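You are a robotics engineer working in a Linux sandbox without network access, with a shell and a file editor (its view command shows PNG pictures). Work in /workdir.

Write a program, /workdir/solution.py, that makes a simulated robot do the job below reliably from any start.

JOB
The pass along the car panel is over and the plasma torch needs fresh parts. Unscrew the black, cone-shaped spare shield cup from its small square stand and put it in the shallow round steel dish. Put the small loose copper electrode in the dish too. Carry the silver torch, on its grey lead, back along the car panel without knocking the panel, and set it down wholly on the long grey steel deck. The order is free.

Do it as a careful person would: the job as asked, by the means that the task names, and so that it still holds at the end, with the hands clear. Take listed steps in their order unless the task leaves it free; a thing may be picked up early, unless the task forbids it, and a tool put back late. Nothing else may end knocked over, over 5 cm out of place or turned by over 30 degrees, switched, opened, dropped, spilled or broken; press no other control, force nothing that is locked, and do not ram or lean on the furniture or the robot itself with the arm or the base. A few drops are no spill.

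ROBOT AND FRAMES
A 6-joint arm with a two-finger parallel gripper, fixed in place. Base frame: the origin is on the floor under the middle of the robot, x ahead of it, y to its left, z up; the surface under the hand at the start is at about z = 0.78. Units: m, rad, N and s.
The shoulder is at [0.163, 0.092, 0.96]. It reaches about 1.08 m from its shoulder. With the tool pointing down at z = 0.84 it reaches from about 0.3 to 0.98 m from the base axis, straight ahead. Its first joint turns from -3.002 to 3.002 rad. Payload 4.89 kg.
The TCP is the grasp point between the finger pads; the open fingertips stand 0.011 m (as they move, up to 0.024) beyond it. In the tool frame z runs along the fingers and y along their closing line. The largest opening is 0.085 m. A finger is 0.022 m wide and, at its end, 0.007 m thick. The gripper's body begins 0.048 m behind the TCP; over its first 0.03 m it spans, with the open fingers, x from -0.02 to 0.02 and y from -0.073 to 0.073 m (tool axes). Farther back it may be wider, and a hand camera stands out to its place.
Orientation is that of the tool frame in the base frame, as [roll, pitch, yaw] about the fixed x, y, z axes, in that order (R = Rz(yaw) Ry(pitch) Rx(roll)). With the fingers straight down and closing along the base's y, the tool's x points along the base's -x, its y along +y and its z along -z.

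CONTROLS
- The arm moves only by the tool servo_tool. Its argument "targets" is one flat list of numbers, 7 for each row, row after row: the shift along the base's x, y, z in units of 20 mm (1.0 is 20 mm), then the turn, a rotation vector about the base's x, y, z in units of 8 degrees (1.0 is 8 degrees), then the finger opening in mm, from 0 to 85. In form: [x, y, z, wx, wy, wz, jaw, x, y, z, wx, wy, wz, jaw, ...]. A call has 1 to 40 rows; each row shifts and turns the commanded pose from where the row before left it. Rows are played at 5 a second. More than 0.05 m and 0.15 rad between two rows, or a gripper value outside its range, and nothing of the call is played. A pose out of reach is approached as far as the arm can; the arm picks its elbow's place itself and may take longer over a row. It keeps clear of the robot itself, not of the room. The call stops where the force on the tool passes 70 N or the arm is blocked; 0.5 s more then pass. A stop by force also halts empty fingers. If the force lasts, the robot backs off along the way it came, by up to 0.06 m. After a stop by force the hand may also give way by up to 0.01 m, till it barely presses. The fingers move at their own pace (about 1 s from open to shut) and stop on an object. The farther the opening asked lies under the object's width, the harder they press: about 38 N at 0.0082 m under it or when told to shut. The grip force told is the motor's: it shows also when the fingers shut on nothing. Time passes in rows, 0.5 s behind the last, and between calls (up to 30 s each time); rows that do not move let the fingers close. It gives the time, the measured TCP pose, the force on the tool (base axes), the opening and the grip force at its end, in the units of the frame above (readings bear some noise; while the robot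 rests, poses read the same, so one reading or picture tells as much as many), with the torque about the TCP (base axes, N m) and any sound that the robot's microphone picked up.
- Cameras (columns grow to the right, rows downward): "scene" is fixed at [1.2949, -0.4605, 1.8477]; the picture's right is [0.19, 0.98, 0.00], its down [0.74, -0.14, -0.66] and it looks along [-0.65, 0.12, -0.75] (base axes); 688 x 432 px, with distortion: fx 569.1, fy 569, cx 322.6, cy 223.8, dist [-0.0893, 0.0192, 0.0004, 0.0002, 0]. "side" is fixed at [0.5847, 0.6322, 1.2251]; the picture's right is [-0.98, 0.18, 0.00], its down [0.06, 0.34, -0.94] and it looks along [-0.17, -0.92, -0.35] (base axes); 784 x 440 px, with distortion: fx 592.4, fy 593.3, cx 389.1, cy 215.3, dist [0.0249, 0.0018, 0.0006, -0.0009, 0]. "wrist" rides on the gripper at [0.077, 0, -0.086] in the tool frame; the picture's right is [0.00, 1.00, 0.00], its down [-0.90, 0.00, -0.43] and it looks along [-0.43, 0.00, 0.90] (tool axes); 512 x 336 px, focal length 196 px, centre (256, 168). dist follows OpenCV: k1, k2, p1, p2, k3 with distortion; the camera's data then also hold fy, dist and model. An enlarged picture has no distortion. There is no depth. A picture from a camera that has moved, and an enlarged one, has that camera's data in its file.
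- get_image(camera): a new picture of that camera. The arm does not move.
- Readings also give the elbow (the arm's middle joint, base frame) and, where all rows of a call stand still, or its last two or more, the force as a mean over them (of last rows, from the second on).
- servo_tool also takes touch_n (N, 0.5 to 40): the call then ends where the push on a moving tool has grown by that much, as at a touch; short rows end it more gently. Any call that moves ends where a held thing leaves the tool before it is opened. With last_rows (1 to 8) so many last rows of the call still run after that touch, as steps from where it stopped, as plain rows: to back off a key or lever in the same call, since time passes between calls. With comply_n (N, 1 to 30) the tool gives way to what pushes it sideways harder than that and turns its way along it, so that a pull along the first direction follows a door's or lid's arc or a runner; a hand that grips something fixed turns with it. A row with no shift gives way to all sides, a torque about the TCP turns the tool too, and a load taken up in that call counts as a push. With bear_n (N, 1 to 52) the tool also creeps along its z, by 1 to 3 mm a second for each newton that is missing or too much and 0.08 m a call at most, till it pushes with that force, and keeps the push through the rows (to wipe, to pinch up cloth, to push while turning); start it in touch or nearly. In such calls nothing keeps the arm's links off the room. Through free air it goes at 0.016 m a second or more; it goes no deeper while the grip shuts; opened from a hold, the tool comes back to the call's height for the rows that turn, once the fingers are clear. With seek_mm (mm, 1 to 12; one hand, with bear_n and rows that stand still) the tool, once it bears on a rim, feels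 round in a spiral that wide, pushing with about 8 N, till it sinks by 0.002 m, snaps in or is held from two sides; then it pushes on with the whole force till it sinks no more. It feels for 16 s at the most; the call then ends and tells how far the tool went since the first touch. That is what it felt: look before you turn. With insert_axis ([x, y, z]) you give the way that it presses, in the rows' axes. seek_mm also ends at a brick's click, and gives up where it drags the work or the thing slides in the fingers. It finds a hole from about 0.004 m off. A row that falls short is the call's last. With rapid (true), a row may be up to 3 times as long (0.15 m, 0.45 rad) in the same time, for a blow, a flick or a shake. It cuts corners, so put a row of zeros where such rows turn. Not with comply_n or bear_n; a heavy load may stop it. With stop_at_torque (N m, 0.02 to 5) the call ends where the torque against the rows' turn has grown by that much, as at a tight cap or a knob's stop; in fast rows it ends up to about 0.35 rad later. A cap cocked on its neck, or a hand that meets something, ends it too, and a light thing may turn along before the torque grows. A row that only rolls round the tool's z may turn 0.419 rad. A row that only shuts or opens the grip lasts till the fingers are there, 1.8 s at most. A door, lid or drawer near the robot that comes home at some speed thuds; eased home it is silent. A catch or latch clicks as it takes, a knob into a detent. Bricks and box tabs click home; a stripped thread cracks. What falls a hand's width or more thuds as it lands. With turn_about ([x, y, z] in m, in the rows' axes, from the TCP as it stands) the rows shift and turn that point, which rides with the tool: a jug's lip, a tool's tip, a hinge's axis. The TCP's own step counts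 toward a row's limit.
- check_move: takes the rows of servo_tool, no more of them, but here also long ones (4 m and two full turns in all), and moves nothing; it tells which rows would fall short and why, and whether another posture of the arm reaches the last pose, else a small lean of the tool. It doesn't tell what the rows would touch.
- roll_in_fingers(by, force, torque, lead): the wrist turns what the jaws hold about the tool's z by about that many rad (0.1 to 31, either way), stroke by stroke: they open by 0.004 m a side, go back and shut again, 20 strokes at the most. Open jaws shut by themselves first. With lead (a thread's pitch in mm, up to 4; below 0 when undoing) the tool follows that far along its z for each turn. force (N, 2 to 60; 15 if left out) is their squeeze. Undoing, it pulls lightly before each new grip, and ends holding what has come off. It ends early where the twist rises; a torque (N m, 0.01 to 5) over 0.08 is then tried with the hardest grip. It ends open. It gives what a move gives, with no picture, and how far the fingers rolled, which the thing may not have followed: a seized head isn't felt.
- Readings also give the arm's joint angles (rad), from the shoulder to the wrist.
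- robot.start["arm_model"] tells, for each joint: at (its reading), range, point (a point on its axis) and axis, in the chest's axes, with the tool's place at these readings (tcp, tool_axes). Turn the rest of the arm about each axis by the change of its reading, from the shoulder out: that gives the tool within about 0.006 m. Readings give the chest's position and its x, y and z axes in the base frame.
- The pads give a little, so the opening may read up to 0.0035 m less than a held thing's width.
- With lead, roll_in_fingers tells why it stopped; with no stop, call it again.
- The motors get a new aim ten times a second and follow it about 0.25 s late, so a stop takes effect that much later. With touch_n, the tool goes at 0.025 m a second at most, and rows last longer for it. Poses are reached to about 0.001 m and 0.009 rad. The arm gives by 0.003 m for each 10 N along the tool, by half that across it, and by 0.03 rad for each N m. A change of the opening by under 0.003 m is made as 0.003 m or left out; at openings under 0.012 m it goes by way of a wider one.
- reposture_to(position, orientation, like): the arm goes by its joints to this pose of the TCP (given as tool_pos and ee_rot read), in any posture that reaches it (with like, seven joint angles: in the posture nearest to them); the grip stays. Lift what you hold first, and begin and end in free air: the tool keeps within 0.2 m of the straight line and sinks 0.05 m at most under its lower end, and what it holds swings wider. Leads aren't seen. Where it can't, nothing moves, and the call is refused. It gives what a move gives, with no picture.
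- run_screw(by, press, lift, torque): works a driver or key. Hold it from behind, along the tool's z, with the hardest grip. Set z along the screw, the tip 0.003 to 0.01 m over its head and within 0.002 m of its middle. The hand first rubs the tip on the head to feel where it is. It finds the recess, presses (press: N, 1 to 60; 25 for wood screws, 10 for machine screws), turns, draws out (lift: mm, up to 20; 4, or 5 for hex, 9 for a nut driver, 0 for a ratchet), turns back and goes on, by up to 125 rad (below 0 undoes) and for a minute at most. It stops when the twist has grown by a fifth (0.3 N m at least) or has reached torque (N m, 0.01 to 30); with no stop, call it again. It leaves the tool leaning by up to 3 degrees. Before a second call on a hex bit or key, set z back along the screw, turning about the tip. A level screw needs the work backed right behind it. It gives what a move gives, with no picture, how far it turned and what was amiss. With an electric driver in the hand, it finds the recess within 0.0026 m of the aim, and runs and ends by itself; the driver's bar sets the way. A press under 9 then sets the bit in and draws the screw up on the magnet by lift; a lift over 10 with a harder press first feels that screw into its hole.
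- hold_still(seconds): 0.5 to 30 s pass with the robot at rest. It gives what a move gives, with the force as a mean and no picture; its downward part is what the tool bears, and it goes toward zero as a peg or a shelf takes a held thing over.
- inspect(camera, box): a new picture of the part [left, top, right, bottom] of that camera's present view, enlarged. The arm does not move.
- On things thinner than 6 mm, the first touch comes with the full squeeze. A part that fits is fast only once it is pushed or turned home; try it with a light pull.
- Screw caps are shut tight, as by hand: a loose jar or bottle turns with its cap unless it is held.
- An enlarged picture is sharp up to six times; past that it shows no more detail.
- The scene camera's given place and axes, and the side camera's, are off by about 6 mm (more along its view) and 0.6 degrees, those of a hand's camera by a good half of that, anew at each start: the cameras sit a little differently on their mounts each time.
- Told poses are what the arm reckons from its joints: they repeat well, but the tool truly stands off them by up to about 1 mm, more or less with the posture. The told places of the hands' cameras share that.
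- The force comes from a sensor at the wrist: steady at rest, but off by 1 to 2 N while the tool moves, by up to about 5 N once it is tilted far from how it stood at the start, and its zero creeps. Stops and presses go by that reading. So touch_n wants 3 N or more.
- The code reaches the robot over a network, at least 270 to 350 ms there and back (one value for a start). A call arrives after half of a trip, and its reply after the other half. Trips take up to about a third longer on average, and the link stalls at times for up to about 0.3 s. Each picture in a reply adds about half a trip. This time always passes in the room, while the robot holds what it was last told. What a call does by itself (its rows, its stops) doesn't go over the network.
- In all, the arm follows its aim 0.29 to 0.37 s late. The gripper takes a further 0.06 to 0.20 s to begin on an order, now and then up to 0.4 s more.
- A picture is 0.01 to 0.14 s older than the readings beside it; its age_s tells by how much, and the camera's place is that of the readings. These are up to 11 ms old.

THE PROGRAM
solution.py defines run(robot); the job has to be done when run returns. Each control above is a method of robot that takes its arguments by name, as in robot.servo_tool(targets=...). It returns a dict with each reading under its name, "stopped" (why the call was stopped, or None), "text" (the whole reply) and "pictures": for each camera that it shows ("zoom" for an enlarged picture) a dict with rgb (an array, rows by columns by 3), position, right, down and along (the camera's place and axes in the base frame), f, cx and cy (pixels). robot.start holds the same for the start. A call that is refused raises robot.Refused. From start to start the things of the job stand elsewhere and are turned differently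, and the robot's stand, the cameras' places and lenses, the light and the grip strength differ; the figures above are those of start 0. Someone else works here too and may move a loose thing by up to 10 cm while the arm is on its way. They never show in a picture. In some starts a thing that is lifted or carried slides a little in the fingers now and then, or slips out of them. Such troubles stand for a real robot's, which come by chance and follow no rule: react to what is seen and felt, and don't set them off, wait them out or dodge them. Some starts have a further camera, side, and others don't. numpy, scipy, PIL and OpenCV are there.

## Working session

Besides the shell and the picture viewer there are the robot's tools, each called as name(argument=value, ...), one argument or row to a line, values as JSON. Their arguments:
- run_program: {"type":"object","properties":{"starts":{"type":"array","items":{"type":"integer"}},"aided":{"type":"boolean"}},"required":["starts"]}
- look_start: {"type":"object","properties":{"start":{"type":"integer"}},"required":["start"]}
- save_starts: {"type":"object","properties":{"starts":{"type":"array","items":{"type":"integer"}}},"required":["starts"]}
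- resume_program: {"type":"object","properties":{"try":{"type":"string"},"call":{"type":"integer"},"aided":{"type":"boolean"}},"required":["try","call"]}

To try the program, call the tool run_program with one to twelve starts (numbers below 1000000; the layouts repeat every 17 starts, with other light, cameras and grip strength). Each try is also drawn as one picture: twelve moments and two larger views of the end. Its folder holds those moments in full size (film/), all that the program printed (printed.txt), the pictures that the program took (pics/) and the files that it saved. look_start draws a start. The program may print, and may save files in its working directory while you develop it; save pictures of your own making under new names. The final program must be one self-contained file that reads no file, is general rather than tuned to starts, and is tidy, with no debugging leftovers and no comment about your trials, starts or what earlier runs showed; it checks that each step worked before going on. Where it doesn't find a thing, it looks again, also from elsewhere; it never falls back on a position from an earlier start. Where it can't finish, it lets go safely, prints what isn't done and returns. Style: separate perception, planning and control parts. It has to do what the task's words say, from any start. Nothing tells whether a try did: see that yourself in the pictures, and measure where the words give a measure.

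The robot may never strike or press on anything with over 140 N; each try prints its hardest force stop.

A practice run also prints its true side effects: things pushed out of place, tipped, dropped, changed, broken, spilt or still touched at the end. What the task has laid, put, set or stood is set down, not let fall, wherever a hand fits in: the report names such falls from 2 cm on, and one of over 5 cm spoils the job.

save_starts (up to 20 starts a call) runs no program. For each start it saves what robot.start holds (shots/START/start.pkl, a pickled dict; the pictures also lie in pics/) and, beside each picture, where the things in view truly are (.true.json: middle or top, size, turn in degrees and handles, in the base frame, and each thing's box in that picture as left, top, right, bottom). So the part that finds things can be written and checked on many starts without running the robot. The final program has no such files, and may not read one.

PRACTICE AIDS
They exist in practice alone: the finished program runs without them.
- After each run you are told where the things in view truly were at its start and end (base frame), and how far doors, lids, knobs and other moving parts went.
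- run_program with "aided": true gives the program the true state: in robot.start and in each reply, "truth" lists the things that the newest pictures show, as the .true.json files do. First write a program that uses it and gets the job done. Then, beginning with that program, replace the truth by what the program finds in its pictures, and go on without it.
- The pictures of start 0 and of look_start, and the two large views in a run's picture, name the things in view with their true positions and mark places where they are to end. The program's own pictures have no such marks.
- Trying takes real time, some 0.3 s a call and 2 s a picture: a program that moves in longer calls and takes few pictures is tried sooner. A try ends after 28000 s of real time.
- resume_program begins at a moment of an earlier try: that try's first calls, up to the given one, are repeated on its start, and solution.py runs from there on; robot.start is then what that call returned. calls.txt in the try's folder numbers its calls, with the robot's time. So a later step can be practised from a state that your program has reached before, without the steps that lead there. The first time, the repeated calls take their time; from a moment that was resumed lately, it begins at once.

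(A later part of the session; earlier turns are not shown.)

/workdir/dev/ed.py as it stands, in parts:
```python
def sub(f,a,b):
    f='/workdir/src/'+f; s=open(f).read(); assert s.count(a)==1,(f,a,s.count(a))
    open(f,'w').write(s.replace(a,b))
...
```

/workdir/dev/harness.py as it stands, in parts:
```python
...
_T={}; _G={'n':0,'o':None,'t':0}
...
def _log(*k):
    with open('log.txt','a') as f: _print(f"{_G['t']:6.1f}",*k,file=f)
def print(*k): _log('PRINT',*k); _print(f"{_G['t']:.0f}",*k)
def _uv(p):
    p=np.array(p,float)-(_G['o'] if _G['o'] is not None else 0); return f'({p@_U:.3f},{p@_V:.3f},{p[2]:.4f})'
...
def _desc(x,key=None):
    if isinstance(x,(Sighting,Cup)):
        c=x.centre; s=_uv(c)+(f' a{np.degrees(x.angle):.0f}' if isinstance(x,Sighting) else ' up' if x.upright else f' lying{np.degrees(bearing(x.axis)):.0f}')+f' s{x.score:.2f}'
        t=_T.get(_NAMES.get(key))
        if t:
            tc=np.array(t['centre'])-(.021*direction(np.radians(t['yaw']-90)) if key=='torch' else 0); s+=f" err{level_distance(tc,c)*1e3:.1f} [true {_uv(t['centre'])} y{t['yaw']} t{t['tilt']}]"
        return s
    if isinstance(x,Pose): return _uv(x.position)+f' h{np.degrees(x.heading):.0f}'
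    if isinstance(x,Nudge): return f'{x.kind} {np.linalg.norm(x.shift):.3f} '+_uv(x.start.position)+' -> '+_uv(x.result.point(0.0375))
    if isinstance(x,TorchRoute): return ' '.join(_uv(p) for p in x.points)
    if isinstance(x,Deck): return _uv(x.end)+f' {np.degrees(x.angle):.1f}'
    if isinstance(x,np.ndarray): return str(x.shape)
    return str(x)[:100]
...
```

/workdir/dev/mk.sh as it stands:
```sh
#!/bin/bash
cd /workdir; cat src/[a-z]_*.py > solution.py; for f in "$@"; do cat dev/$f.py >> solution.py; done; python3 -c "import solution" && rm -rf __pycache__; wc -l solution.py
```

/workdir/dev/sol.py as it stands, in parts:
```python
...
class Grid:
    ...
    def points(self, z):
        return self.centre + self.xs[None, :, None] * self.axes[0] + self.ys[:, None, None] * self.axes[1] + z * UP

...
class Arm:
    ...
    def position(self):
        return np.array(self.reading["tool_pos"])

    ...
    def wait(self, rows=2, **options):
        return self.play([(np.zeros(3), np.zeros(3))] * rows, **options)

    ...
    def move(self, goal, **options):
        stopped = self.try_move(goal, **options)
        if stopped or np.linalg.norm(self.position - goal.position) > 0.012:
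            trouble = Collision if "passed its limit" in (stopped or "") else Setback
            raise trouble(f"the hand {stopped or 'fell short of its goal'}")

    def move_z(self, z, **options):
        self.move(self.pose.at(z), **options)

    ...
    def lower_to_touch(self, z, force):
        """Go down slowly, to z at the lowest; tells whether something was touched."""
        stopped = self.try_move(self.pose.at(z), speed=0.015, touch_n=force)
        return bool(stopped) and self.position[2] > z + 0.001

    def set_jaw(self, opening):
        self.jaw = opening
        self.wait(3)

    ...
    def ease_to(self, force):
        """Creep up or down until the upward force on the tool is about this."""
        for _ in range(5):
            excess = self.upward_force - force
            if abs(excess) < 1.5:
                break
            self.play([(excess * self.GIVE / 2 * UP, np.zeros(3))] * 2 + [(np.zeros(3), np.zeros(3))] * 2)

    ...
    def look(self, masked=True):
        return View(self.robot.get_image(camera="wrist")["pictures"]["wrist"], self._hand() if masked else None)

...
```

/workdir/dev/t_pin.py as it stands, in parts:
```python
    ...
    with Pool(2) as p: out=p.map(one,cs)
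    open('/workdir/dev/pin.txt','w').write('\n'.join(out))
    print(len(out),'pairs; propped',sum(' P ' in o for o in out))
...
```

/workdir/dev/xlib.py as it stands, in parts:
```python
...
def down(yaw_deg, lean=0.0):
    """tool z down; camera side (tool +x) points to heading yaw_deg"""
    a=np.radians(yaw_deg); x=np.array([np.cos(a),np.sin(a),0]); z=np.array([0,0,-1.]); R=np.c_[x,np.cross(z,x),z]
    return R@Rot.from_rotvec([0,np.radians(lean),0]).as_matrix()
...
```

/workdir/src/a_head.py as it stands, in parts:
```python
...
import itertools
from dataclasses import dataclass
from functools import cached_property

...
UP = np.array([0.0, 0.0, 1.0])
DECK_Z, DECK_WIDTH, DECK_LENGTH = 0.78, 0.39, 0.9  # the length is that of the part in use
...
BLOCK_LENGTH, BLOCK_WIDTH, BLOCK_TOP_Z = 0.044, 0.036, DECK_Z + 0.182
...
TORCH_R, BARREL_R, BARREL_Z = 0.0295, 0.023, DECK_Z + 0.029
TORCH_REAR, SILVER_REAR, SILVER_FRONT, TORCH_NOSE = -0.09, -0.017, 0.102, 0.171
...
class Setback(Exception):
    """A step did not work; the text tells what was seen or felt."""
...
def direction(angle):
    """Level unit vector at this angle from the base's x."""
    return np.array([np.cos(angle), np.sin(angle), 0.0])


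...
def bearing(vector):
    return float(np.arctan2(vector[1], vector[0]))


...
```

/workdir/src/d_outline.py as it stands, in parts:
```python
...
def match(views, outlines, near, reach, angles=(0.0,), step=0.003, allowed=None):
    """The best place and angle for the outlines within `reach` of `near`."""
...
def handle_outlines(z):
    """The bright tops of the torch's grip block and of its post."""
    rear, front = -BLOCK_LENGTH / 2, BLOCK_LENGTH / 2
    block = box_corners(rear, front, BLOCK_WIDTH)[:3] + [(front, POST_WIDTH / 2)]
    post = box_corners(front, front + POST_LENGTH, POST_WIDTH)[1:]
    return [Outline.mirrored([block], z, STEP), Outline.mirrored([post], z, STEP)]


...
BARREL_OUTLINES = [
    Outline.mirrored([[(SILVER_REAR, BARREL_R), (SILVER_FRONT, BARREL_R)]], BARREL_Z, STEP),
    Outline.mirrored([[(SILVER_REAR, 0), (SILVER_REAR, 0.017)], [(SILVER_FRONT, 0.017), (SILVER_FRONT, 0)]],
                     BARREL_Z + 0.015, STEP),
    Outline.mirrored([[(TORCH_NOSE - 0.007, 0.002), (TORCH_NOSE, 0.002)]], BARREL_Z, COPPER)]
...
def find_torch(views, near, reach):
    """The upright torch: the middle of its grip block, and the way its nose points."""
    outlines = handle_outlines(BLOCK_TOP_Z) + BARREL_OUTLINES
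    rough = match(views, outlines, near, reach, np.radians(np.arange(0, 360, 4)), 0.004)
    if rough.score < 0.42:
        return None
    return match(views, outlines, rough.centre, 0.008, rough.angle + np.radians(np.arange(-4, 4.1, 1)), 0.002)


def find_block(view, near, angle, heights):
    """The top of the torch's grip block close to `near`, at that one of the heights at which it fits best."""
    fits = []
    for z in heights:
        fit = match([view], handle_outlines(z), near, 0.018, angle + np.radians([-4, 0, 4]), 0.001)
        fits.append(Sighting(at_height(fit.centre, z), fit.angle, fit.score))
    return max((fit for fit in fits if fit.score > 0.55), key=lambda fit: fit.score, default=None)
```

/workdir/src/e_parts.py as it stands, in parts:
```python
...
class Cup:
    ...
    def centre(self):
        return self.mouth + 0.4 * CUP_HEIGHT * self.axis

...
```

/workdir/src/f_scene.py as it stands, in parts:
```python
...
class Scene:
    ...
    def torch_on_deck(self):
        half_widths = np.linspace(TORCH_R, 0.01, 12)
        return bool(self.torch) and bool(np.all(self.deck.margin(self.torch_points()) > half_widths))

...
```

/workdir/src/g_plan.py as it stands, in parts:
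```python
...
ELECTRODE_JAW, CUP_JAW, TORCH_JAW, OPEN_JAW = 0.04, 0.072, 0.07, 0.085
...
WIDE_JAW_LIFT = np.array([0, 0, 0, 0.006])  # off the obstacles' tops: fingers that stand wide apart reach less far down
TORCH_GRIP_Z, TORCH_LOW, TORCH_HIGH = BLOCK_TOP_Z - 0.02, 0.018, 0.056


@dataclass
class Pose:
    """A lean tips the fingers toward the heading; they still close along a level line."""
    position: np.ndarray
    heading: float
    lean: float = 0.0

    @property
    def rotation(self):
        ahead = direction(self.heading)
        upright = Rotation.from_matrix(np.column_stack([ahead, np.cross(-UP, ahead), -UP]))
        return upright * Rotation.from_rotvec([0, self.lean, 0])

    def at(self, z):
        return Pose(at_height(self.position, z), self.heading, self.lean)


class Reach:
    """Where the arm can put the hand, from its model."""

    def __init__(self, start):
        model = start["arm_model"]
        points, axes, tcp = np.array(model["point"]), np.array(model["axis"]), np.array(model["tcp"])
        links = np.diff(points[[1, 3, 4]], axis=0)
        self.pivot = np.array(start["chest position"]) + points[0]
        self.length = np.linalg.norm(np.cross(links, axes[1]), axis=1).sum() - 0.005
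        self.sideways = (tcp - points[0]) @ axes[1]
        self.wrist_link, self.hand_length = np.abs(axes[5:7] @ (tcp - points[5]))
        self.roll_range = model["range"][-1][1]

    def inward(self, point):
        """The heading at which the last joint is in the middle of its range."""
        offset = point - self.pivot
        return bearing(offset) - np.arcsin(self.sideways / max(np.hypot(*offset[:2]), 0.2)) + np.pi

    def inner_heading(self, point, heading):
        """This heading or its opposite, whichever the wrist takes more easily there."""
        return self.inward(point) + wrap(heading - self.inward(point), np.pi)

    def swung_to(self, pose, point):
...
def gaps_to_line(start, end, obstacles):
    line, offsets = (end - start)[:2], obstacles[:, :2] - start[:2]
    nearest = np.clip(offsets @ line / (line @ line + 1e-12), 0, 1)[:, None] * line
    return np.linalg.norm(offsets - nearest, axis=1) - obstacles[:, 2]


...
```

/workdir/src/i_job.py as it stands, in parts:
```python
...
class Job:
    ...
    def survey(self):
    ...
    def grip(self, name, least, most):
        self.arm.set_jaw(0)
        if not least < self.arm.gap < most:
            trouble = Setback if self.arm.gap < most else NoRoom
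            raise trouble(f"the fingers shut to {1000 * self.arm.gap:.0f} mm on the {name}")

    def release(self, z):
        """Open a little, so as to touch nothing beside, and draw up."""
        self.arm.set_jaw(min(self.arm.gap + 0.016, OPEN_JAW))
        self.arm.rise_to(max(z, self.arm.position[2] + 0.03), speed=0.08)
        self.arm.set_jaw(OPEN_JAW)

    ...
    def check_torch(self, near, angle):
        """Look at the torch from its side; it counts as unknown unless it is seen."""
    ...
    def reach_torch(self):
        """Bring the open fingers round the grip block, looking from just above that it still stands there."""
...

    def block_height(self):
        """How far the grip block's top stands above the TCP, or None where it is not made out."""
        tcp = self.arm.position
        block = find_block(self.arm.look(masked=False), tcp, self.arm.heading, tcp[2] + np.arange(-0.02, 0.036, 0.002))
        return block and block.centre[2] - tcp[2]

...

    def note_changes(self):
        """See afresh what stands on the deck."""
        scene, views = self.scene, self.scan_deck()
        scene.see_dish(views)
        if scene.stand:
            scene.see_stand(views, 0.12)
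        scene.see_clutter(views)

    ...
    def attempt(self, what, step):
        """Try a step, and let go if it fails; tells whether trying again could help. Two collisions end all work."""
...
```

```bash
cd /workdir && cp -r src dev/src_034 && cat dev/ed.py && cat > /tmp/e1.py <<'E'
import sys; sys.path.insert(0,'/workdir/dev')
from ed import *
sub('a_head.py','from dataclasses import dataclass\n','from dataclasses import dataclass, replace\n')
sub('d_outline.py','''    """The upright torch: the middle of its grip block, and the way its nose points."""
    outlines = handle_outlines(BLOCK_TOP_Z) + BARREL_OUTLINES
    rough = match(views, outlines, near, reach, np.radians(np.arange(0, 360, 4)), 0.004)
    if rough.score < 0.42:
        return None
    return match(views, outlines, rough.centre, 0.008, rough.angle + np.radians(np.arange(-4, 4.1, 1)), 0.002)
''','''    """The standing torch: the middle of its grip block, and the way its nose points."""
    def fit(barrel_aside):
        barrel = [replace(outline, points=outline.points + 1j * barrel_aside) for outline in BARREL_OUTLINES]
        outlines = handle_outlines(BLOCK_TOP_Z) + barrel
        return match(views, outlines, near, reach, np.radians(np.arange(0, 360, 4)), 0.004), outlines

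    rough, outlines = fit(0.0)
    if rough.score < 0.42:  # its lead may make it lean to either side
        rough, outlines = max(fit(-0.022), fit(0.022), key=lambda result: result[0].score)
    if rough.score < 0.42:
        return None
    return match(views, outlines, rough.centre, 0.008, rough.angle + np.radians(np.arange(-4, 4.1, 1)), 0.002)
''')
sub('g_plan.py','''TORCH_GRIP_Z, TORCH_LOW, TORCH_HIGH = BLOCK_TOP_Z - 0.02, 0.018, 0.056
''','''TORCH_GRIP_Z = BLOCK_TOP_Z - 0.023
# Lifts of the torch along the panel, over to the deck, and at most: the higher, the more of its lead hangs on it.
TORCH_LOW, TORCH_ACROSS, TORCH_HIGH = 0.018, 0.034, 0.056
LEAD_SPAN = 0.57  # how far behind the torch its lead holds still
''')
s=open('/workdir/src/g_plan.py').read()
i=s.index('@dataclass\nclass TorchRoute')
s=s[:i]+'''@dataclass
class TorchRoute:
    """The poses of the hand on the way from the pass line to the deck."""
    forward: np.ndarray
    poses: list

    def ahead_of(self, point):
        """The height to keep at this point, and the poses still to come."""
        progress, here = [pose.position @ self.forward for pose in self.poses], point @ self.forward
        rest = [pose for pose, there in zip(self.poses[:-1], progress) if there > here + 0.01]
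        return np.interp(here, progress, [pose.position[2] for pose in self.poses]), rest + self.poses[-1:]


def plan_torch_route(scene):
    """Low along the panel and a little off it till the nose is at the deck, then up and over to a free lane.

    The torch steers into the lane, so that its stiff lead does not twist it out of the fingers.
    """
    deck, obstacles, offset = scene.deck, scene.obstacles("torch"), scene.torch.centre - scene.deck.end
    forward = -deck.across * np.sign(offset @ deck.across)
    line, start = float(offset @ deck.along) - 0.03, float(offset @ forward)
    edge, rest = -DECK_WIDTH / 2, -(TORCH_REAR + TORCH_NOSE) / 2 + 0.015

    def pose(aside, ahead, lift=0.0):
        heading = bearing(LEAD_SPAN * forward + aside * deck.along)
        return Pose(deck.end + (line + aside) * deck.along + ahead * forward, heading).at(TORCH_GRIP_Z + lift)

    def gaps(hand, rear):
        return gaps_to_line(*(hand.position + end * direction(hand.heading) for end in (rear, TORCH_NOSE)), obstacles)

    def cost(lane):
        return abs(lane - 0.12) - 20 * gaps(pose(lane, rest), edge - rest).min(initial=TORCH_R + 0.025)

    crossing = np.linspace((0.0, edge - TORCH_NOSE + 0.01), (min(np.arange(-0.02, 0.23, 0.01), key=cost), rest), 6)
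    passed = np.min([gaps(pose(*place), TORCH_REAR) for place in crossing], axis=0) < TORCH_R
    lift = np.clip(obstacles[passed, 3].max(initial=DECK_Z) - DECK_Z + 0.012, TORCH_ACROSS, TORCH_HIGH)
    low = [pose(0.0, ahead, TORCH_LOW) for ahead in np.linspace(start + 0.05, edge - TORCH_NOSE - 0.02, 4)]
    return TorchRoute(forward, low + [pose(*place, lift) for place in crossing])
'''
open('/workdir/src/g_plan.py','w').write(s)
s=open('/workdir/src/i_job.py').read()
i=s.index('    def block_height(self):'); j=s.index('    def note_changes(self):')
s=s[:i]+'''    def block_depth(self):
        """How far the grip block's top lies under the camera, or None where it is not made out."""
        view, tcp = self.arm.look(masked=False), self.arm.position
        block = find_block(view, tcp, self.arm.heading, tcp[2] + np.arange(-0.02, 0.036, 0.002))
        return block and view.position[2] - block.centre[2]

    def grip_torch(self):
        self.arm.wait()
        self.arm.weightless = self.arm.upward_force
        self.grip("torch", BLOCK_WIDTH - 0.004, BLOCK_WIDTH + 0.005)

    def set_torch_down(self):
        if not self.arm.lower_to_touch(TORCH_GRIP_Z - 0.01, 10):
            raise Setback("nothing bears the torch here")
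        self.arm.ease_to(self.arm.weightless - 3)

    def follow_route(self, seated, limit):
        """Lift the torch and carry it on; if it slides in the fingers past the limit, stop and tell how far."""
        arm, slid = self.arm, 0.0
        z, poses = self.route.ahead_of(arm.position)
        arm.move_z(max(z, arm.position[2] + 0.015), speed=0.04)
        for pose in poses:
            depth = self.block_depth()
            if None not in (seated, depth):
                slid = max(0.0, depth - seated - 0.004)
            if slid > limit:
                return slid
            arm.move(pose.at(pose.position[2] + slid), touch_n=25)
            if arm.gap < BLOCK_WIDTH - 0.006:
                raise Setback("the torch has slipped out of the fingers")
        return None

    def carry_torch(self):
        """Bring the torch to its lane and set it down. Where it slides, rest it on the way and take it afresh."""
        arm = self.arm
        self.grip_torch()
        seated, limit = self.block_depth(), 0.007
        for regrips in range(1, 9):
            slid = self.follow_route(seated, limit)
            self.set_torch_down()
            if slid is None:
                return
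            if arm.position[2] > TORCH_GRIP_Z + slid + 0.014:  # it rests on something, and would tip if let go
                limit = slid + 0.005
                continue
            arm.set_jaw(arm.gap + 0.008)
            arm.move_z(TORCH_GRIP_Z, touch_n=6)
            self.grip_torch()
            limit = 0.007 + 0.002 * regrips
        raise Setback("the torch keeps sliding in the fingers")

    def move_torch(self):
        scene, arm = self.scene, self.arm
        if self.route is None:
            self.note_changes()
        if self.reach_torch():
            self.route = self.route or plan_torch_route(scene)
            scene.torch = None
            self.carry_torch()
            arm.set_jaw(TORCH_JAW)
            self.release(BLOCK_TOP_Z + 0.1)
            self.check_torch(arm.position, arm.heading)

'''+s[j:]
open('/workdir/src/i_job.py','w').write(s)
E
python3 /tmp/e1.py && sed -i "s/return ' '.join(_uv(p) for p in x.points)/return ' '.join(_desc(p) for p in x.poses)/" dev/harness.py && cat > dev/tonly.py <<'E'


def _tonly(robot):
    job=Job(robot); arm=job.arm; job.survey(); sc=job.scene
    orig=job.block_depth
    def hook():
        d=orig(); r=arm.reading; t=_T['plasma torch']; h=arm.heading
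        R=np.array([direction(h),direction(h+np.pi/2),UP]); o=R@(np.array(t['centre'])-arm.position)*1e3
        _log('ST',_uv(arm.position),f'h{np.degrees(h):.0f}','F',(R@(np.array(r['ft_force'])-arm.weightless*UP)).round(1),'T',(R@np.array(r['ft_torque'])).round(2),'gap',r['finger_gap'],r['grip_force'],'off',o.round(0),'yaw',t['yaw']-90,'tilt',t['tilt'],'depth',d and round(d*1e3))
        return d
    job.block_depth=hook
    if sc.electrode and (sc.electrode.centre-_G['o'])@_U>0.33: job.attempt('el',job.move_electrode)
    for _ in range(4):
        if sc.torch_on_deck() or not job.attempt('torch',job.move_torch): break
    t=_T['plasma torch']; print('RESULT',sc.torch_on_deck(),_uv(t['centre']),t['yaw'],t['tilt'])
_run=_tonly
E
dev/mk.sh harness tonly; awk 'length>120' src/*.py
```

```text
def sub(f,a,b):
    f='/workdir/src/'+f; s=open(f).read(); assert s.count(a)==1,(f,a,s.count(a))
    open(f,'w').write(s.replace(a,b))
def between(f,a,b,new):
    f='/workdir/src/'+f; s=open(f).read(); i=s.index(a); j=s.index(b,i) if b else len(s)
    open(f,'w').write(s[:i]+new+s[j:])
1823 solution.py
```

run_program(
  starts=[2012,74,16,28,36,8],
  aided=true,
)

```text
start 2012: the program ran to its end; ended at 175 s after 77 calls; force stops 0; side effects: none; picture: runs/046_start2012/film.png
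truly, at the start (base frame, m): left cup stand middle [0.646, -0.132, 0.797], turned 135.0 degrees; spare shield cup middle [0.646, -0.132, 0.84], turned 135.0 degrees; steel parts dish middle [0.75, -0.026, 0.801], turned -51.0 degrees; spare electrode middle [0.706, 0.174, 0.785], turned 0.0 degrees; plasma torch middle [0.298, -0.636, 0.871], turned 133.0 degrees; steel deck top [1.138, -0.502, 0.78], turned 135.0 degrees; near right strap nut middle [0.598, -0.465, 0.812], turned 135.0 degrees; near right strap middle [0.625, -0.466, 0.805], turned to -0.0 degrees (shut 0.0, open 50.0); tape measure middle [0.592, 0.105, 0.813], turned -145.0 degrees
truly, at the end (base frame, m): left cup stand middle [0.646, -0.132, 0.797], turned 135.0 degrees; spare shield cup middle [0.646, -0.132, 0.84], turned 135.0 degrees; steel parts dish middle [0.75, -0.026, 0.801], turned -51.0 degrees; spare electrode middle [0.706, 0.174, 0.785], turned 0.0 degrees; plasma torch middle [0.832, -0.226, 0.872], turned 122.0 degrees; steel deck top [1.138, -0.502, 0.78], turned 135.0 degrees; shield cup middle [0.93, -0.169, 0.81], turned 122.0 degrees; near right strap middle [0.625, -0.466, 0.805], turned to -0.0 degrees (shut 0.0, open 50.0)
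truly, parts that move: near right strap turns from 0 (shut) to 50 (open) degrees: -0 at the start, -0 to -0 on the way, -0 at the end
174 RESULT True (0.438,0.168,0.8720) 122.0 90

start 74: the program ran to its end; ended at 160 s after 68 calls; force stops 0; side effects: none; picture: runs/046_start74/film.png
truly, at the start (base frame, m): left cup stand middle [0.646, -0.132, 0.797], turned 135.0 degrees; spare shield cup middle [0.646, -0.132, 0.84], turned 135.0 degrees; steel parts dish middle [0.75, -0.026, 0.801], turned -51.0 degrees; spare electrode middle [0.706, 0.174, 0.785], turned 0.0 degrees; plasma torch middle [0.298, -0.636, 0.871], turned 133.0 degrees; steel deck top [1.138, -0.502, 0.78], turned 135.0 degrees; tape measure middle [0.592, 0.105, 0.813], turned -145.0 degrees
truly, at the end (base frame, m): left cup stand middle [0.646, -0.132, 0.797], turned 135.0 degrees; spare shield cup middle [0.646, -0.132, 0.84], turned 135.0 degrees; steel parts dish middle [0.75, -0.026, 0.801], turned -51.0 degrees; spare electrode middle [0.706, 0.174, 0.785], turned 0.0 degrees; plasma torch middle [0.841, -0.22, 0.872], turned 121.0 degrees; steel deck top [1.138, -0.502, 0.78], turned 135.0 degrees; shield cup middle [0.938, -0.164, 0.81], turned 121.0 degrees; near right strap middle [0.625, -0.466, 0.805], turned to -0.0 degrees (shut 0.0, open 50.0)
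truly, parts that move: near right strap turns from 0 (shut) to 50 (open) degrees: -0 at the start, -0 to -0 on the way, -0 at the end
160 RESULT True (0.440,0.179,0.8720) 121.0 90

start 16: the program ran to its end; ended at 156 s after 67 calls; force stops 0; side effects: none; picture: runs/046_start16/film.png
truly, at the start (base frame, m): left cup stand middle [0.648, -0.129, 0.797], turned 135.0 degrees; spare shield cup middle [0.648, -0.129, 0.84], turned 135.0 degrees; steel parts dish middle [0.73, 0.071, 0.801], turned -124.0 degrees; spare electrode middle [0.608, 0.02, 0.785], turned 82.0 degrees; plasma torch middle [0.298, -0.636, 0.871], turned 133.0 degrees; steel deck top [1.138, -0.502, 0.78], turned 135.0 degrees
truly, at the end (base frame, m): left cup stand middle [0.648, -0.129, 0.797], turned 135.0 degrees; spare shield cup middle [0.648, -0.129, 0.84], turned 135.0 degrees; steel parts dish middle [0.73, 0.071, 0.801], turned -124.0 degrees; spare electrode middle [0.608, 0.02, 0.785], turned 82.0 degrees; plasma torch middle [0.837, -0.229, 0.872], turned 121.0 degrees; steel deck top [1.138, -0.502, 0.78], turned 135.0 degrees; shield cup middle [0.935, -0.173, 0.81], turned 121.0 degrees; near right strap middle [0.625, -0.466, 0.805], turned to -0.0 degrees (shut 0.0, open 50.0); near right strap nut middle [0.598, -0.465, 0.812], turned 135.0 degrees
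truly, parts that move: near right strap turns from 0 (shut) to 50 (open) degrees: -0 at the start, -0 to -0 on the way, -0 at the end
156 RESULT True (0.443,0.169,0.8720) 121.0 90

start 28: the program ran to its end; ended at 212 s after 93 calls; force stops 0; side effects: none; picture: runs/046_start28/film.png
truly, at the start (base frame, m): left cup stand middle [0.747, -0.03, 0.797], turned 135.0 degrees; spare shield cup middle [0.747, -0.03, 0.84], turned 135.0 degrees; steel parts dish middle [0.754, 0.132, 0.801], turned 135.0 degrees; spare electrode middle [0.873, -0.203, 0.785], turned -98.0 degrees; plasma torch middle [0.333, -0.6, 0.871], turned 133.0 degrees; steel deck top [1.174, -0.467, 0.78], turned 135.0 degrees; tape measure middle [0.694, 0.207, 0.813], turned -145.0 degrees
truly, at the end (base frame, m): left cup stand middle [0.747, -0.03, 0.797], turned 135.0 degrees; spare shield cup middle [0.747, -0.03, 0.84], turned 135.0 degrees; steel parts dish middle [0.754, 0.132, 0.801], turned 135.0 degrees; spare electrode middle [0.886, -0.175, 0.786], turned 23.0 degrees; plasma torch middle [0.832, -0.184, 0.875], turned 122.0 degrees; steel deck top [1.174, -0.467, 0.78], turned 135.0 degrees; shield cup middle [0.935, -0.132, 0.817], turned 122.0 degrees; near right strap middle [0.66, -0.43, 0.805], turned to -0.0 degrees (shut 0.0, open 50.0); near right strap nut middle [0.633, -0.429, 0.812], turned 135.0 degrees
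truly, parts that move: near right strap turns from 0 (shut) to 50 (open) degrees: -0 at the start, -0 to -0 on the way, -0 at the end
67 While trying to el: the hand stopped in row 7: the held thing left the tool; the commanded pose is now the measured one.
212 RESULT True (0.409,0.148,0.8750) 122.0 88

start 36: the program ran to its end; ended at 225 s after 102 calls; force stops 0; side effects: none; picture: runs/046_start36/film.png
truly, at the start (base frame, m): left cup stand middle [0.608, -0.212, 0.797], turned 135.0 degrees; spare shield cup middle [0.608, -0.212, 0.84], turned 135.0 degrees; steel parts dish middle [0.74, -0.008, 0.801], turned 44.0 degrees; spare electrode middle [0.841, -0.084, 0.785], turned -169.0 degrees; plasma torch middle [0.227, -0.636, 0.871], turned 133.0 degrees; steel deck top [1.068, -0.502, 0.78], turned 135.0 degrees; tape measure middle [0.555, 0.025, 0.813], turned -145.0 degrees
truly, at the end (base frame, m): left cup stand middle [0.608, -0.212, 0.797], turned 135.0 degrees; spare shield cup middle [0.608, -0.212, 0.84], turned 135.0 degrees; steel parts dish middle [0.735, -0.005, 0.801], turned 45.0 degrees; spare electrode middle [0.716, 0.023, 0.799], turned -148.0 degrees; plasma torch middle [0.768, -0.222, 0.872], turned 121.0 degrees; steel deck top [1.068, -0.502, 0.78], turned 135.0 degrees; shield cup middle [0.867, -0.167, 0.81], turned 121.0 degrees; near right strap middle [0.554, -0.466, 0.805], turned to -0.0 degrees (shut 0.0, open 50.0); tape measure middle [0.555, 0.025, 0.813], turned -145.0 degrees
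truly, parts that move: near right strap turns from 0 (shut) to 50 (open) degrees: -0 at the start, -0 to -0 on the way, -0 at the end
224 RESULT True (0.440,0.176,0.8720) 121.0 90

start 8: the program ran to its end; ended at 216 s after 92 calls; force stops 0; side effects: none; picture: runs/046_start8/film.png
truly, at the start (base frame, m): left cup stand middle [0.617, -0.221, 0.797], turned 135.0 degrees; spare shield cup middle [0.617, -0.221, 0.84], turned 135.0 degrees; steel parts dish middle [0.624, -0.058, 0.801], turned 135.0 degrees; spare electrode middle [0.808, -0.137, 0.785], turned 95.0 degrees; plasma torch middle [0.227, -0.636, 0.871], turned 133.0 degrees; steel deck top [1.068, -0.502, 0.78], turned 135.0 degrees; tape measure middle [0.563, 0.016, 0.813], turned -145.0 degrees
truly, at the end (base frame, m): left cup stand middle [0.617, -0.221, 0.797], turned 135.0 degrees; spare shield cup middle [0.617, -0.221, 0.84], turned 135.0 degrees; steel parts dish middle [0.624, -0.058, 0.801], turned 135.0 degrees; spare electrode middle [0.664, -0.05, 0.799], turned 96.0 degrees; plasma torch middle [0.774, -0.24, 0.872], turned 117.0 degrees; steel deck top [1.068, -0.502, 0.78], turned 135.0 degrees; shield cup middle [0.875, -0.191, 0.81], turned 117.0 degrees; near right strap middle [0.554, -0.466, 0.805], turned to -0.0 degrees (shut 0.0, open 50.0); near right strap nut middle [0.527, -0.465, 0.812], turned 135.0 degrees
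truly, parts that move: near right strap turns from 0 (shut) to 50 (open) degrees: -0 at the start, -0 to -0 on the way, -0 at the end
216 RESULT True (0.457,0.167,0.8720) 117.0 90
```

```bash
cd /workdir && for s in 2012 74 16 36 8; do echo == $s; grep -E " ST |grip_torch|set_torch_down" runs/046_start$s/log.txt | cut -c1-150; done
```

```text
== 2012
  72.8 grip_torch
  76.4 ST (0.349,-0.520,0.9392) h43 F [ 0.2  0.2 -0.2] T [0.01 0.03 0.04] gap 0.0355 19.3 off [ 21.  -0. -68.] yaw 43.0 tilt 90 depth 62
  79.5 ST (0.349,-0.520,0.9556) h43 F [ -1.5   0.9 -14.3] T [ 0.05 -0.1  -0.24] gap 0.0355 19.8 off [ 22.   0. -68.] yaw 42.0 tilt 89 depth 63
  84.4 ST (0.319,-0.470,0.9581) h45 F [ -1.8   0.3 -15.4] T [-0.07 -0.1  -0.02] gap 0.0355 19.5 off [ 23.   0. -69.] yaw 45.0 tilt 87 depth 64
  90.5 ST (0.319,-0.379,0.9568) h45 F [ -1.9   0.2 -15.6] T [-0.11 -0.05  0.03] gap 0.0355 20.5 off [ 23.   0. -69.] yaw 45.0 tilt 87 depth 65
  96.7 ST (0.318,-0.287,0.9569) h45 F [ -1.8  -0.1 -16.5] T [-0.18 -0.06  0.07] gap 0.0355 19.6 off [ 23.  -0. -68.] yaw 45.0 tilt 87 depth 65
 102.7 ST (0.319,-0.198,0.9565) h45 F [ -2.4   0.4 -16.4] T [-0.11 -0.01  0.01] gap 0.0355 19.4 off [ 23.   1. -68.] yaw 45.0 tilt 87 depth 64
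 106.7 ST (0.318,-0.167,0.9728) h45 F [ -2.7   0.1 -17.1] T [-0.15 -0.11  0.07] gap 0.0355 19.9 off [ 26.   0. -69.] yaw 45.0 tilt 84 depth 69
 112.0 ST (0.343,-0.102,0.9750) h43 F [ -2.8   0.5 -17.1] T [-0.14  0.02  0.  ] gap 0.0355 19.7 off [ 24.  -0. -72.] yaw 43.0 tilt 85 depth 66
 117.3 ST (0.366,-0.035,0.9732) h41 F [ -3.2   0.7 -17.1] T [-0.05  0.08 -0.12] gap 0.0359 19.3 off [ 22.   0. -76.] yaw 40.0 tilt 87 depth 73
 122.5 ST (0.391,0.032,0.9786) h38 F [ -3.7   1.  -17.2] T [-0.1   0.08 -0.04] gap 0.0359 19.9 off [ 21.   0. -78.] yaw 38.0 tilt 88 depth 74
 122.5 set_torch_down
 134.9 grip_torch
 140.1 ST (0.389,0.031,0.9690) h37 F [ -3.    0.8 -17.5] T [-0.05 -0.06 -0.08] gap 0.0355 19.5 off [ 15.  -0. -69.] yaw 37.0 tilt 87 depth 67
 145.2 ST (0.415,0.097,0.9730) h36 F [ -4.3   1.  -17.5] T [ 0.03  0.04 -0.17] gap 0.0359 19.7 off [ 11.  -0. -78.] yaw 36.0 tilt 89 depth 75
 150.4 set_torch_down
== 74
  74.9 grip_torch
  78.5 ST (0.348,-0.522,0.9390) h42 F [0.2 1.2 0.1] T [-0.11  0.02  0.12] gap 0.0359 20.2 off [ 22.   0. -68.] yaw 43.0 tilt 90 depth 61
  81.6 ST (0.348,-0.523,0.9561) h41 F [ -1.8   1.2 -15.1] T [-0.1  -0.18 -0.16] gap 0.0356 19.8 off [ 24.  -1. -68.] yaw 41.0 tilt 89 depth 64
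  86.5 ST (0.319,-0.472,0.9580) h45 F [ -1.3   0.7 -15.5] T [-0.12 -0.12 -0.03] gap 0.0356 19.6 off [ 26.  -1. -68.] yaw 45.0 tilt 87 depth 64
  92.7 ST (0.319,-0.381,0.9565) h45 F [ -2.    0.3 -15.8] T [-0.13 -0.08  0.04] gap 0.0356 20.1 off [ 26.  -0. -68.] yaw 45.0 tilt 87 depth 65
  98.8 ST (0.319,-0.289,0.9569) h45 F [ -1.4   0.1 -15.8] T [-0.12  0.04  0.03] gap 0.0356 19.7 off [ 26.  -1. -68.] yaw 45.0 tilt 87 depth 65
 105.0 ST (0.318,-0.198,0.9574) h45 F [ -2.6   1.2 -16.9] T [-0.25 -0.1   0.04] gap 0.0356 20.2 off [ 26.  -1. -68.] yaw 45.0 tilt 87 depth 64
 108.8 ST (0.319,-0.167,0.9728) h45 F [ -2.6   0.3 -18. ] T [-0.21 -0.14  0.1 ] gap 0.0356 19.9 off [ 28.  -1. -68.] yaw 45.0 tilt 85 depth 67
 114.2 ST (0.342,-0.101,0.9759) h43 F [ -3.3   0.6 -17.9] T [-0.14 -0.03  0.  ] gap 0.0356 20.1 off [ 28.  -0. -68.] yaw 43.0 tilt 85 depth 61
 119.4 ST (0.367,-0.036,0.9728) h40 F [ -3.7   2.3 -17.1] T [-0.29  0.02 -0.09] gap 0.0356 20.1 off [ 26.  -1. -69.] yaw 40.0 tilt 87 depth 64
 124.8 ST (0.391,0.031,0.9722) h38 F [ -4.7   2.  -17.3] T [-0.29 -0.03 -0.03] gap 0.0356 19.9 off [ 25.  -1. -70.] yaw 38.0 tilt 88 depth 67
 130.1 ST (0.414,0.097,0.9751) h35 F [ -4.4   0.9 -18.2] T [-0.07 -0.01 -0.09] gap 0.0356 20.2 off [ 24.  -1. -71.] yaw 35.0 tilt 88 depth 67
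 135.3 set_torch_down
== 16
  72.0 grip_torch
  75.4 ST (0.348,-0.524,0.9384) h43 F [ 0.2 -1.7 -0.2] T [ 0.12  0.1  -0.05] gap 0.0357 22.1 off [ 24.  -0. -67.] yaw 43.0 tilt 90 depth 65
  78.5 ST (0.347,-0.524,0.9549) h43 F [ -0.4   1.3 -15.7] T [ 0.01  0.06 -0.26] gap 0.0357 22.1 off [ 26.  -1. -66.] yaw 43.0 tilt 89 depth 65
  83.3 ST (0.318,-0.476,0.9595) h45 F [ -1.6   0.3 -16.1] T [-0.08 -0.11  0.  ] gap 0.0357 21.7 off [ 27.  -1. -68.] yaw 45.0 tilt 87 depth 66
  89.5 ST (0.318,-0.385,0.9569) h45 F [ -0.6   0.5 -15.4] T [-0.17  0.11  0.05] gap 0.0357 21.3 off [ 27.  -0. -67.] yaw 45.0 tilt 87 depth 67
  95.7 ST (0.319,-0.295,0.9566) h45 F [ -1.8   0.3 -16.2] T [-0.15  0.02  0.05] gap 0.0357 22.1 off [ 27.  -1. -68.] yaw 44.0 tilt 87 depth 67
 101.9 ST (0.320,-0.204,0.9570) h44 F [ -1.8   0.7 -16.4] T [-0.18  0.13  0.04] gap 0.0357 22.0 off [ 28.  -1. -67.] yaw 44.0 tilt 87 depth 67
 105.7 ST (0.321,-0.173,0.9733) h44 F [ -1.8  -0.1 -17.7] T [-0.13 -0.04  0.08] gap 0.0357 21.1 off [ 29.  -1. -67.] yaw 44.0 tilt 85 depth 69
 111.0 ST (0.345,-0.108,0.9724) h42 F [ -2.9   0.7 -17.9] T [-0.17 -0.01  0.01] gap 0.0357 22.2 off [ 28.  -1. -66.] yaw 42.0 tilt 85 depth 69
 116.4 ST (0.369,-0.041,0.9736) h40 F [ -3.2   0.5 -17.9] T [-0.03  0.12 -0.06] gap 0.0357 22.0 off [ 28.  -0. -68.] yaw 40.0 tilt 86 depth 66
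 121.8 ST (0.393,0.024,0.9719) h37 F [ -3.5   1.1 -17.5] T [-0.19  0.15  0.01] gap 0.0357 21.6 off [ 26.  -0. -69.] yaw 37.0 tilt 88 depth 69
 127.2 ST (0.419,0.090,0.9737) h35 F [ -3.5   1.2 -17.7] T [-0.12  0.05 -0.09] gap 0.0357 22.0 off [ 25.  -1. -70.] yaw 35.0 tilt 88 depth 69
 132.5 set_torch_down
== 36
 137.4 grip_torch
 140.8 ST (0.351,-0.520,0.9396) h43 F [0.1 2.2 0.3] T [-0.    0.03  0.06] gap 0.0355 22.6 off [ 20.   1. -69.] yaw 43.0 tilt 90 depth 59
 143.9 ST (0.351,-0.521,0.9544) h43 F [ -1.4   2.  -15.9] T [-0.08 -0.19 -0.26] gap 0.0355 22.9 off [ 21.   1. -66.] yaw 43.0 tilt 89 depth 59
 148.8 ST (0.320,-0.469,0.9592) h45 F [ -1.9  -0.1 -16.4] T [-0.01 -0.22 -0.06] gap 0.0355 22.3 off [ 24.  -0. -68.] yaw 45.0 tilt 87 depth 60
 154.8 ST (0.319,-0.379,0.9571) h45 F [ -2.5   0.3 -15.7] T [-0.14 -0.24  0.03] gap 0.0355 22.3 off [ 23.   0. -68.] yaw 45.0 tilt 87 depth 60
 160.8 ST (0.319,-0.288,0.9567) h45 F [ -2.7  -0.1 -15.7] T [-0.1  -0.2   0.04] gap 0.0355 23.0 off [ 23.   0. -68.] yaw 45.0 tilt 87 depth 60
 166.8 ST (0.319,-0.198,0.9575) h45 F [ -2.5   0.2 -15.9] T [-0.11 -0.01  0.04] gap 0.0355 22.6 off [ 23.  -0. -68.] yaw 45.0 tilt 87 depth 61
 171.0 ST (0.319,-0.169,0.9946) h45 F [ -2.9  -0.1 -17.8] T [-0.17 -0.33  0.07] gap 0.0355 23.0 off [ 26.  -0. -68.] yaw 45.0 tilt 84 depth 65
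 176.2 ST (0.344,-0.103,0.9966) h43 F [ -2.7   0.2 -17.9] T [-0.24 -0.24  0.12] gap 0.0355 22.8 off [ 26.   0. -68.] yaw 43.0 tilt 84 depth 51
 181.3 ST (0.367,-0.036,0.9959) h40 F [ -2.5   0.7 -17.8] T [-0.31 -0.04  0.14] gap 0.0355 23.1 off [ 27.   0. -68.] yaw 40.0 tilt 84 depth 65
 186.5 ST (0.391,0.030,0.9960) h38 F [ -4.9   0.4 -17.9] T [-0.16 -0.01  0.12] gap 0.0355 22.5 off [ 27.   1. -68.] yaw 38.0 tilt 84 depth 58
 191.7 ST (0.415,0.096,0.9943) h35 F [ -3.7   1.7 -17.5] T [-0.17  0.18 -0.06] gap 0.0355 23.1 off [ 27.  -1. -67.] yaw 35.0 tilt 84 depth 64
 196.9 set_torch_down
== 8
 126.6 grip_torch
 130.5 ST (0.348,-0.518,0.9395) h42 F [-0.3 -2.9  0.1] T [0.04 0.06 0.05] gap 0.036 33.9 off [ 18.   1. -68.] yaw 43.0 tilt 90 depth 68
 133.7 ST (0.348,-0.517,0.9552) h42 F [ -1.4   0.7 -15.2] T [-0.01 -0.27 -0.16] gap 0.0357 33.8 off [ 19.   0. -67.] yaw 42.0 tilt 89 depth 70
 138.9 ST (0.314,-0.469,0.9576) h45 F [ -1.3   0.5 -17.6] T [-0.19 -0.33  0.1 ] gap 0.0357 34.2 off [ 21.  -0. -68.] yaw 45.0 tilt 87 depth 70
 145.2 ST (0.314,-0.379,0.9568) h45 F [ -1.3  -0.2 -16.3] T [-0.16 -0.23  0.1 ] gap 0.0357 34.0 off [ 21.  -0. -68.] yaw 45.0 tilt 87 depth 70
 151.5 ST (0.316,-0.289,0.9569) h45 F [ -1.5  -0.1 -16.9] T [-0.14 -0.16  0.08] gap 0.0357 33.4 off [ 22.  -1. -68.] yaw 45.0 tilt 87 depth 73
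 157.7 ST (0.316,-0.198,0.9574) h44 F [ -2.3  -0.2 -17.5] T [-0.15 -0.21  0.11] gap 0.0357 34.3 off [ 22.  -0. -67.] yaw 44.0 tilt 87 depth 73
 162.1 ST (0.317,-0.169,0.9951) h44 F [ -2.2   0.  -18. ] T [-0.21 -0.33  0.1 ] gap 0.0357 33.9 off [ 24.  -0. -67.] yaw 44.0 tilt 85 depth 73
 167.7 ST (0.345,-0.103,0.9958) h42 F [ -2.4   0.3 -18.5] T [-0.27 -0.31  0.13] gap 0.0357 33.9 off [ 23.  -0. -68.] yaw 42.0 tilt 85 depth 72
 173.1 ST (0.374,-0.037,0.9948) h39 F [ -2.7   0.4 -18.2] T [-0.35 -0.21  0.2 ] gap 0.0357 34.0 off [ 23.   0. -68.] yaw 39.0 tilt 85 depth 67
 178.6 ST (0.402,0.029,0.9951) h36 F [ -3.6  -0.6 -18.7] T [-0.1  -0.02  0.19] gap 0.0357 33.6 off [ 23.  -0. -68.] yaw 36.0 tilt 86 depth 74
 184.2 ST (0.431,0.094,0.9949) h33 F [ -3.4   1.4 -19.3] T [-0.23  0.07 -0.01] gap 0.0357 33.5 off [ 23.   1. -68.] yaw 33.0 tilt 85 depth 72
 189.7 set_torch_down
```

```bash
cd /workdir && cat > dev/tdrop.py <<'E'


def _tdrop(robot):
    job=Job(robot); arm=job.arm; job.survey(); sc=job.scene
    k=int(abs(robot.start['pictures']['wrist']['rgb'].sum()))%5
    n=[0]; at=(7,8,9,10,11)[k]; orig=job.block_depth
    def hook():
        n[0]+=1
        if n[0]==at:
            print('DROP at',at,_uv(arm.position)); arm.set_jaw(0.042); arm.set_jaw(0); arm.look(); t=_T['plasma torch']; print('gap',arm.gap,_uv(t['centre']),t['yaw'],t['tilt'])
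            if arm.gap<0.03: raise Setback('dropped')
        return orig()
    job.block_depth=hook
    for _ in range(4):
        if sc.torch_on_deck() or not job.attempt('torch',job.move_torch): break
    t=_T['plasma torch']; print('RESULT',sc.torch_on_deck(),_uv(t['centre']),t['yaw'],t['tilt'])
_run=_tdrop
E
dev/mk.sh harness tdrop
```

```text
1824 solution.py
```

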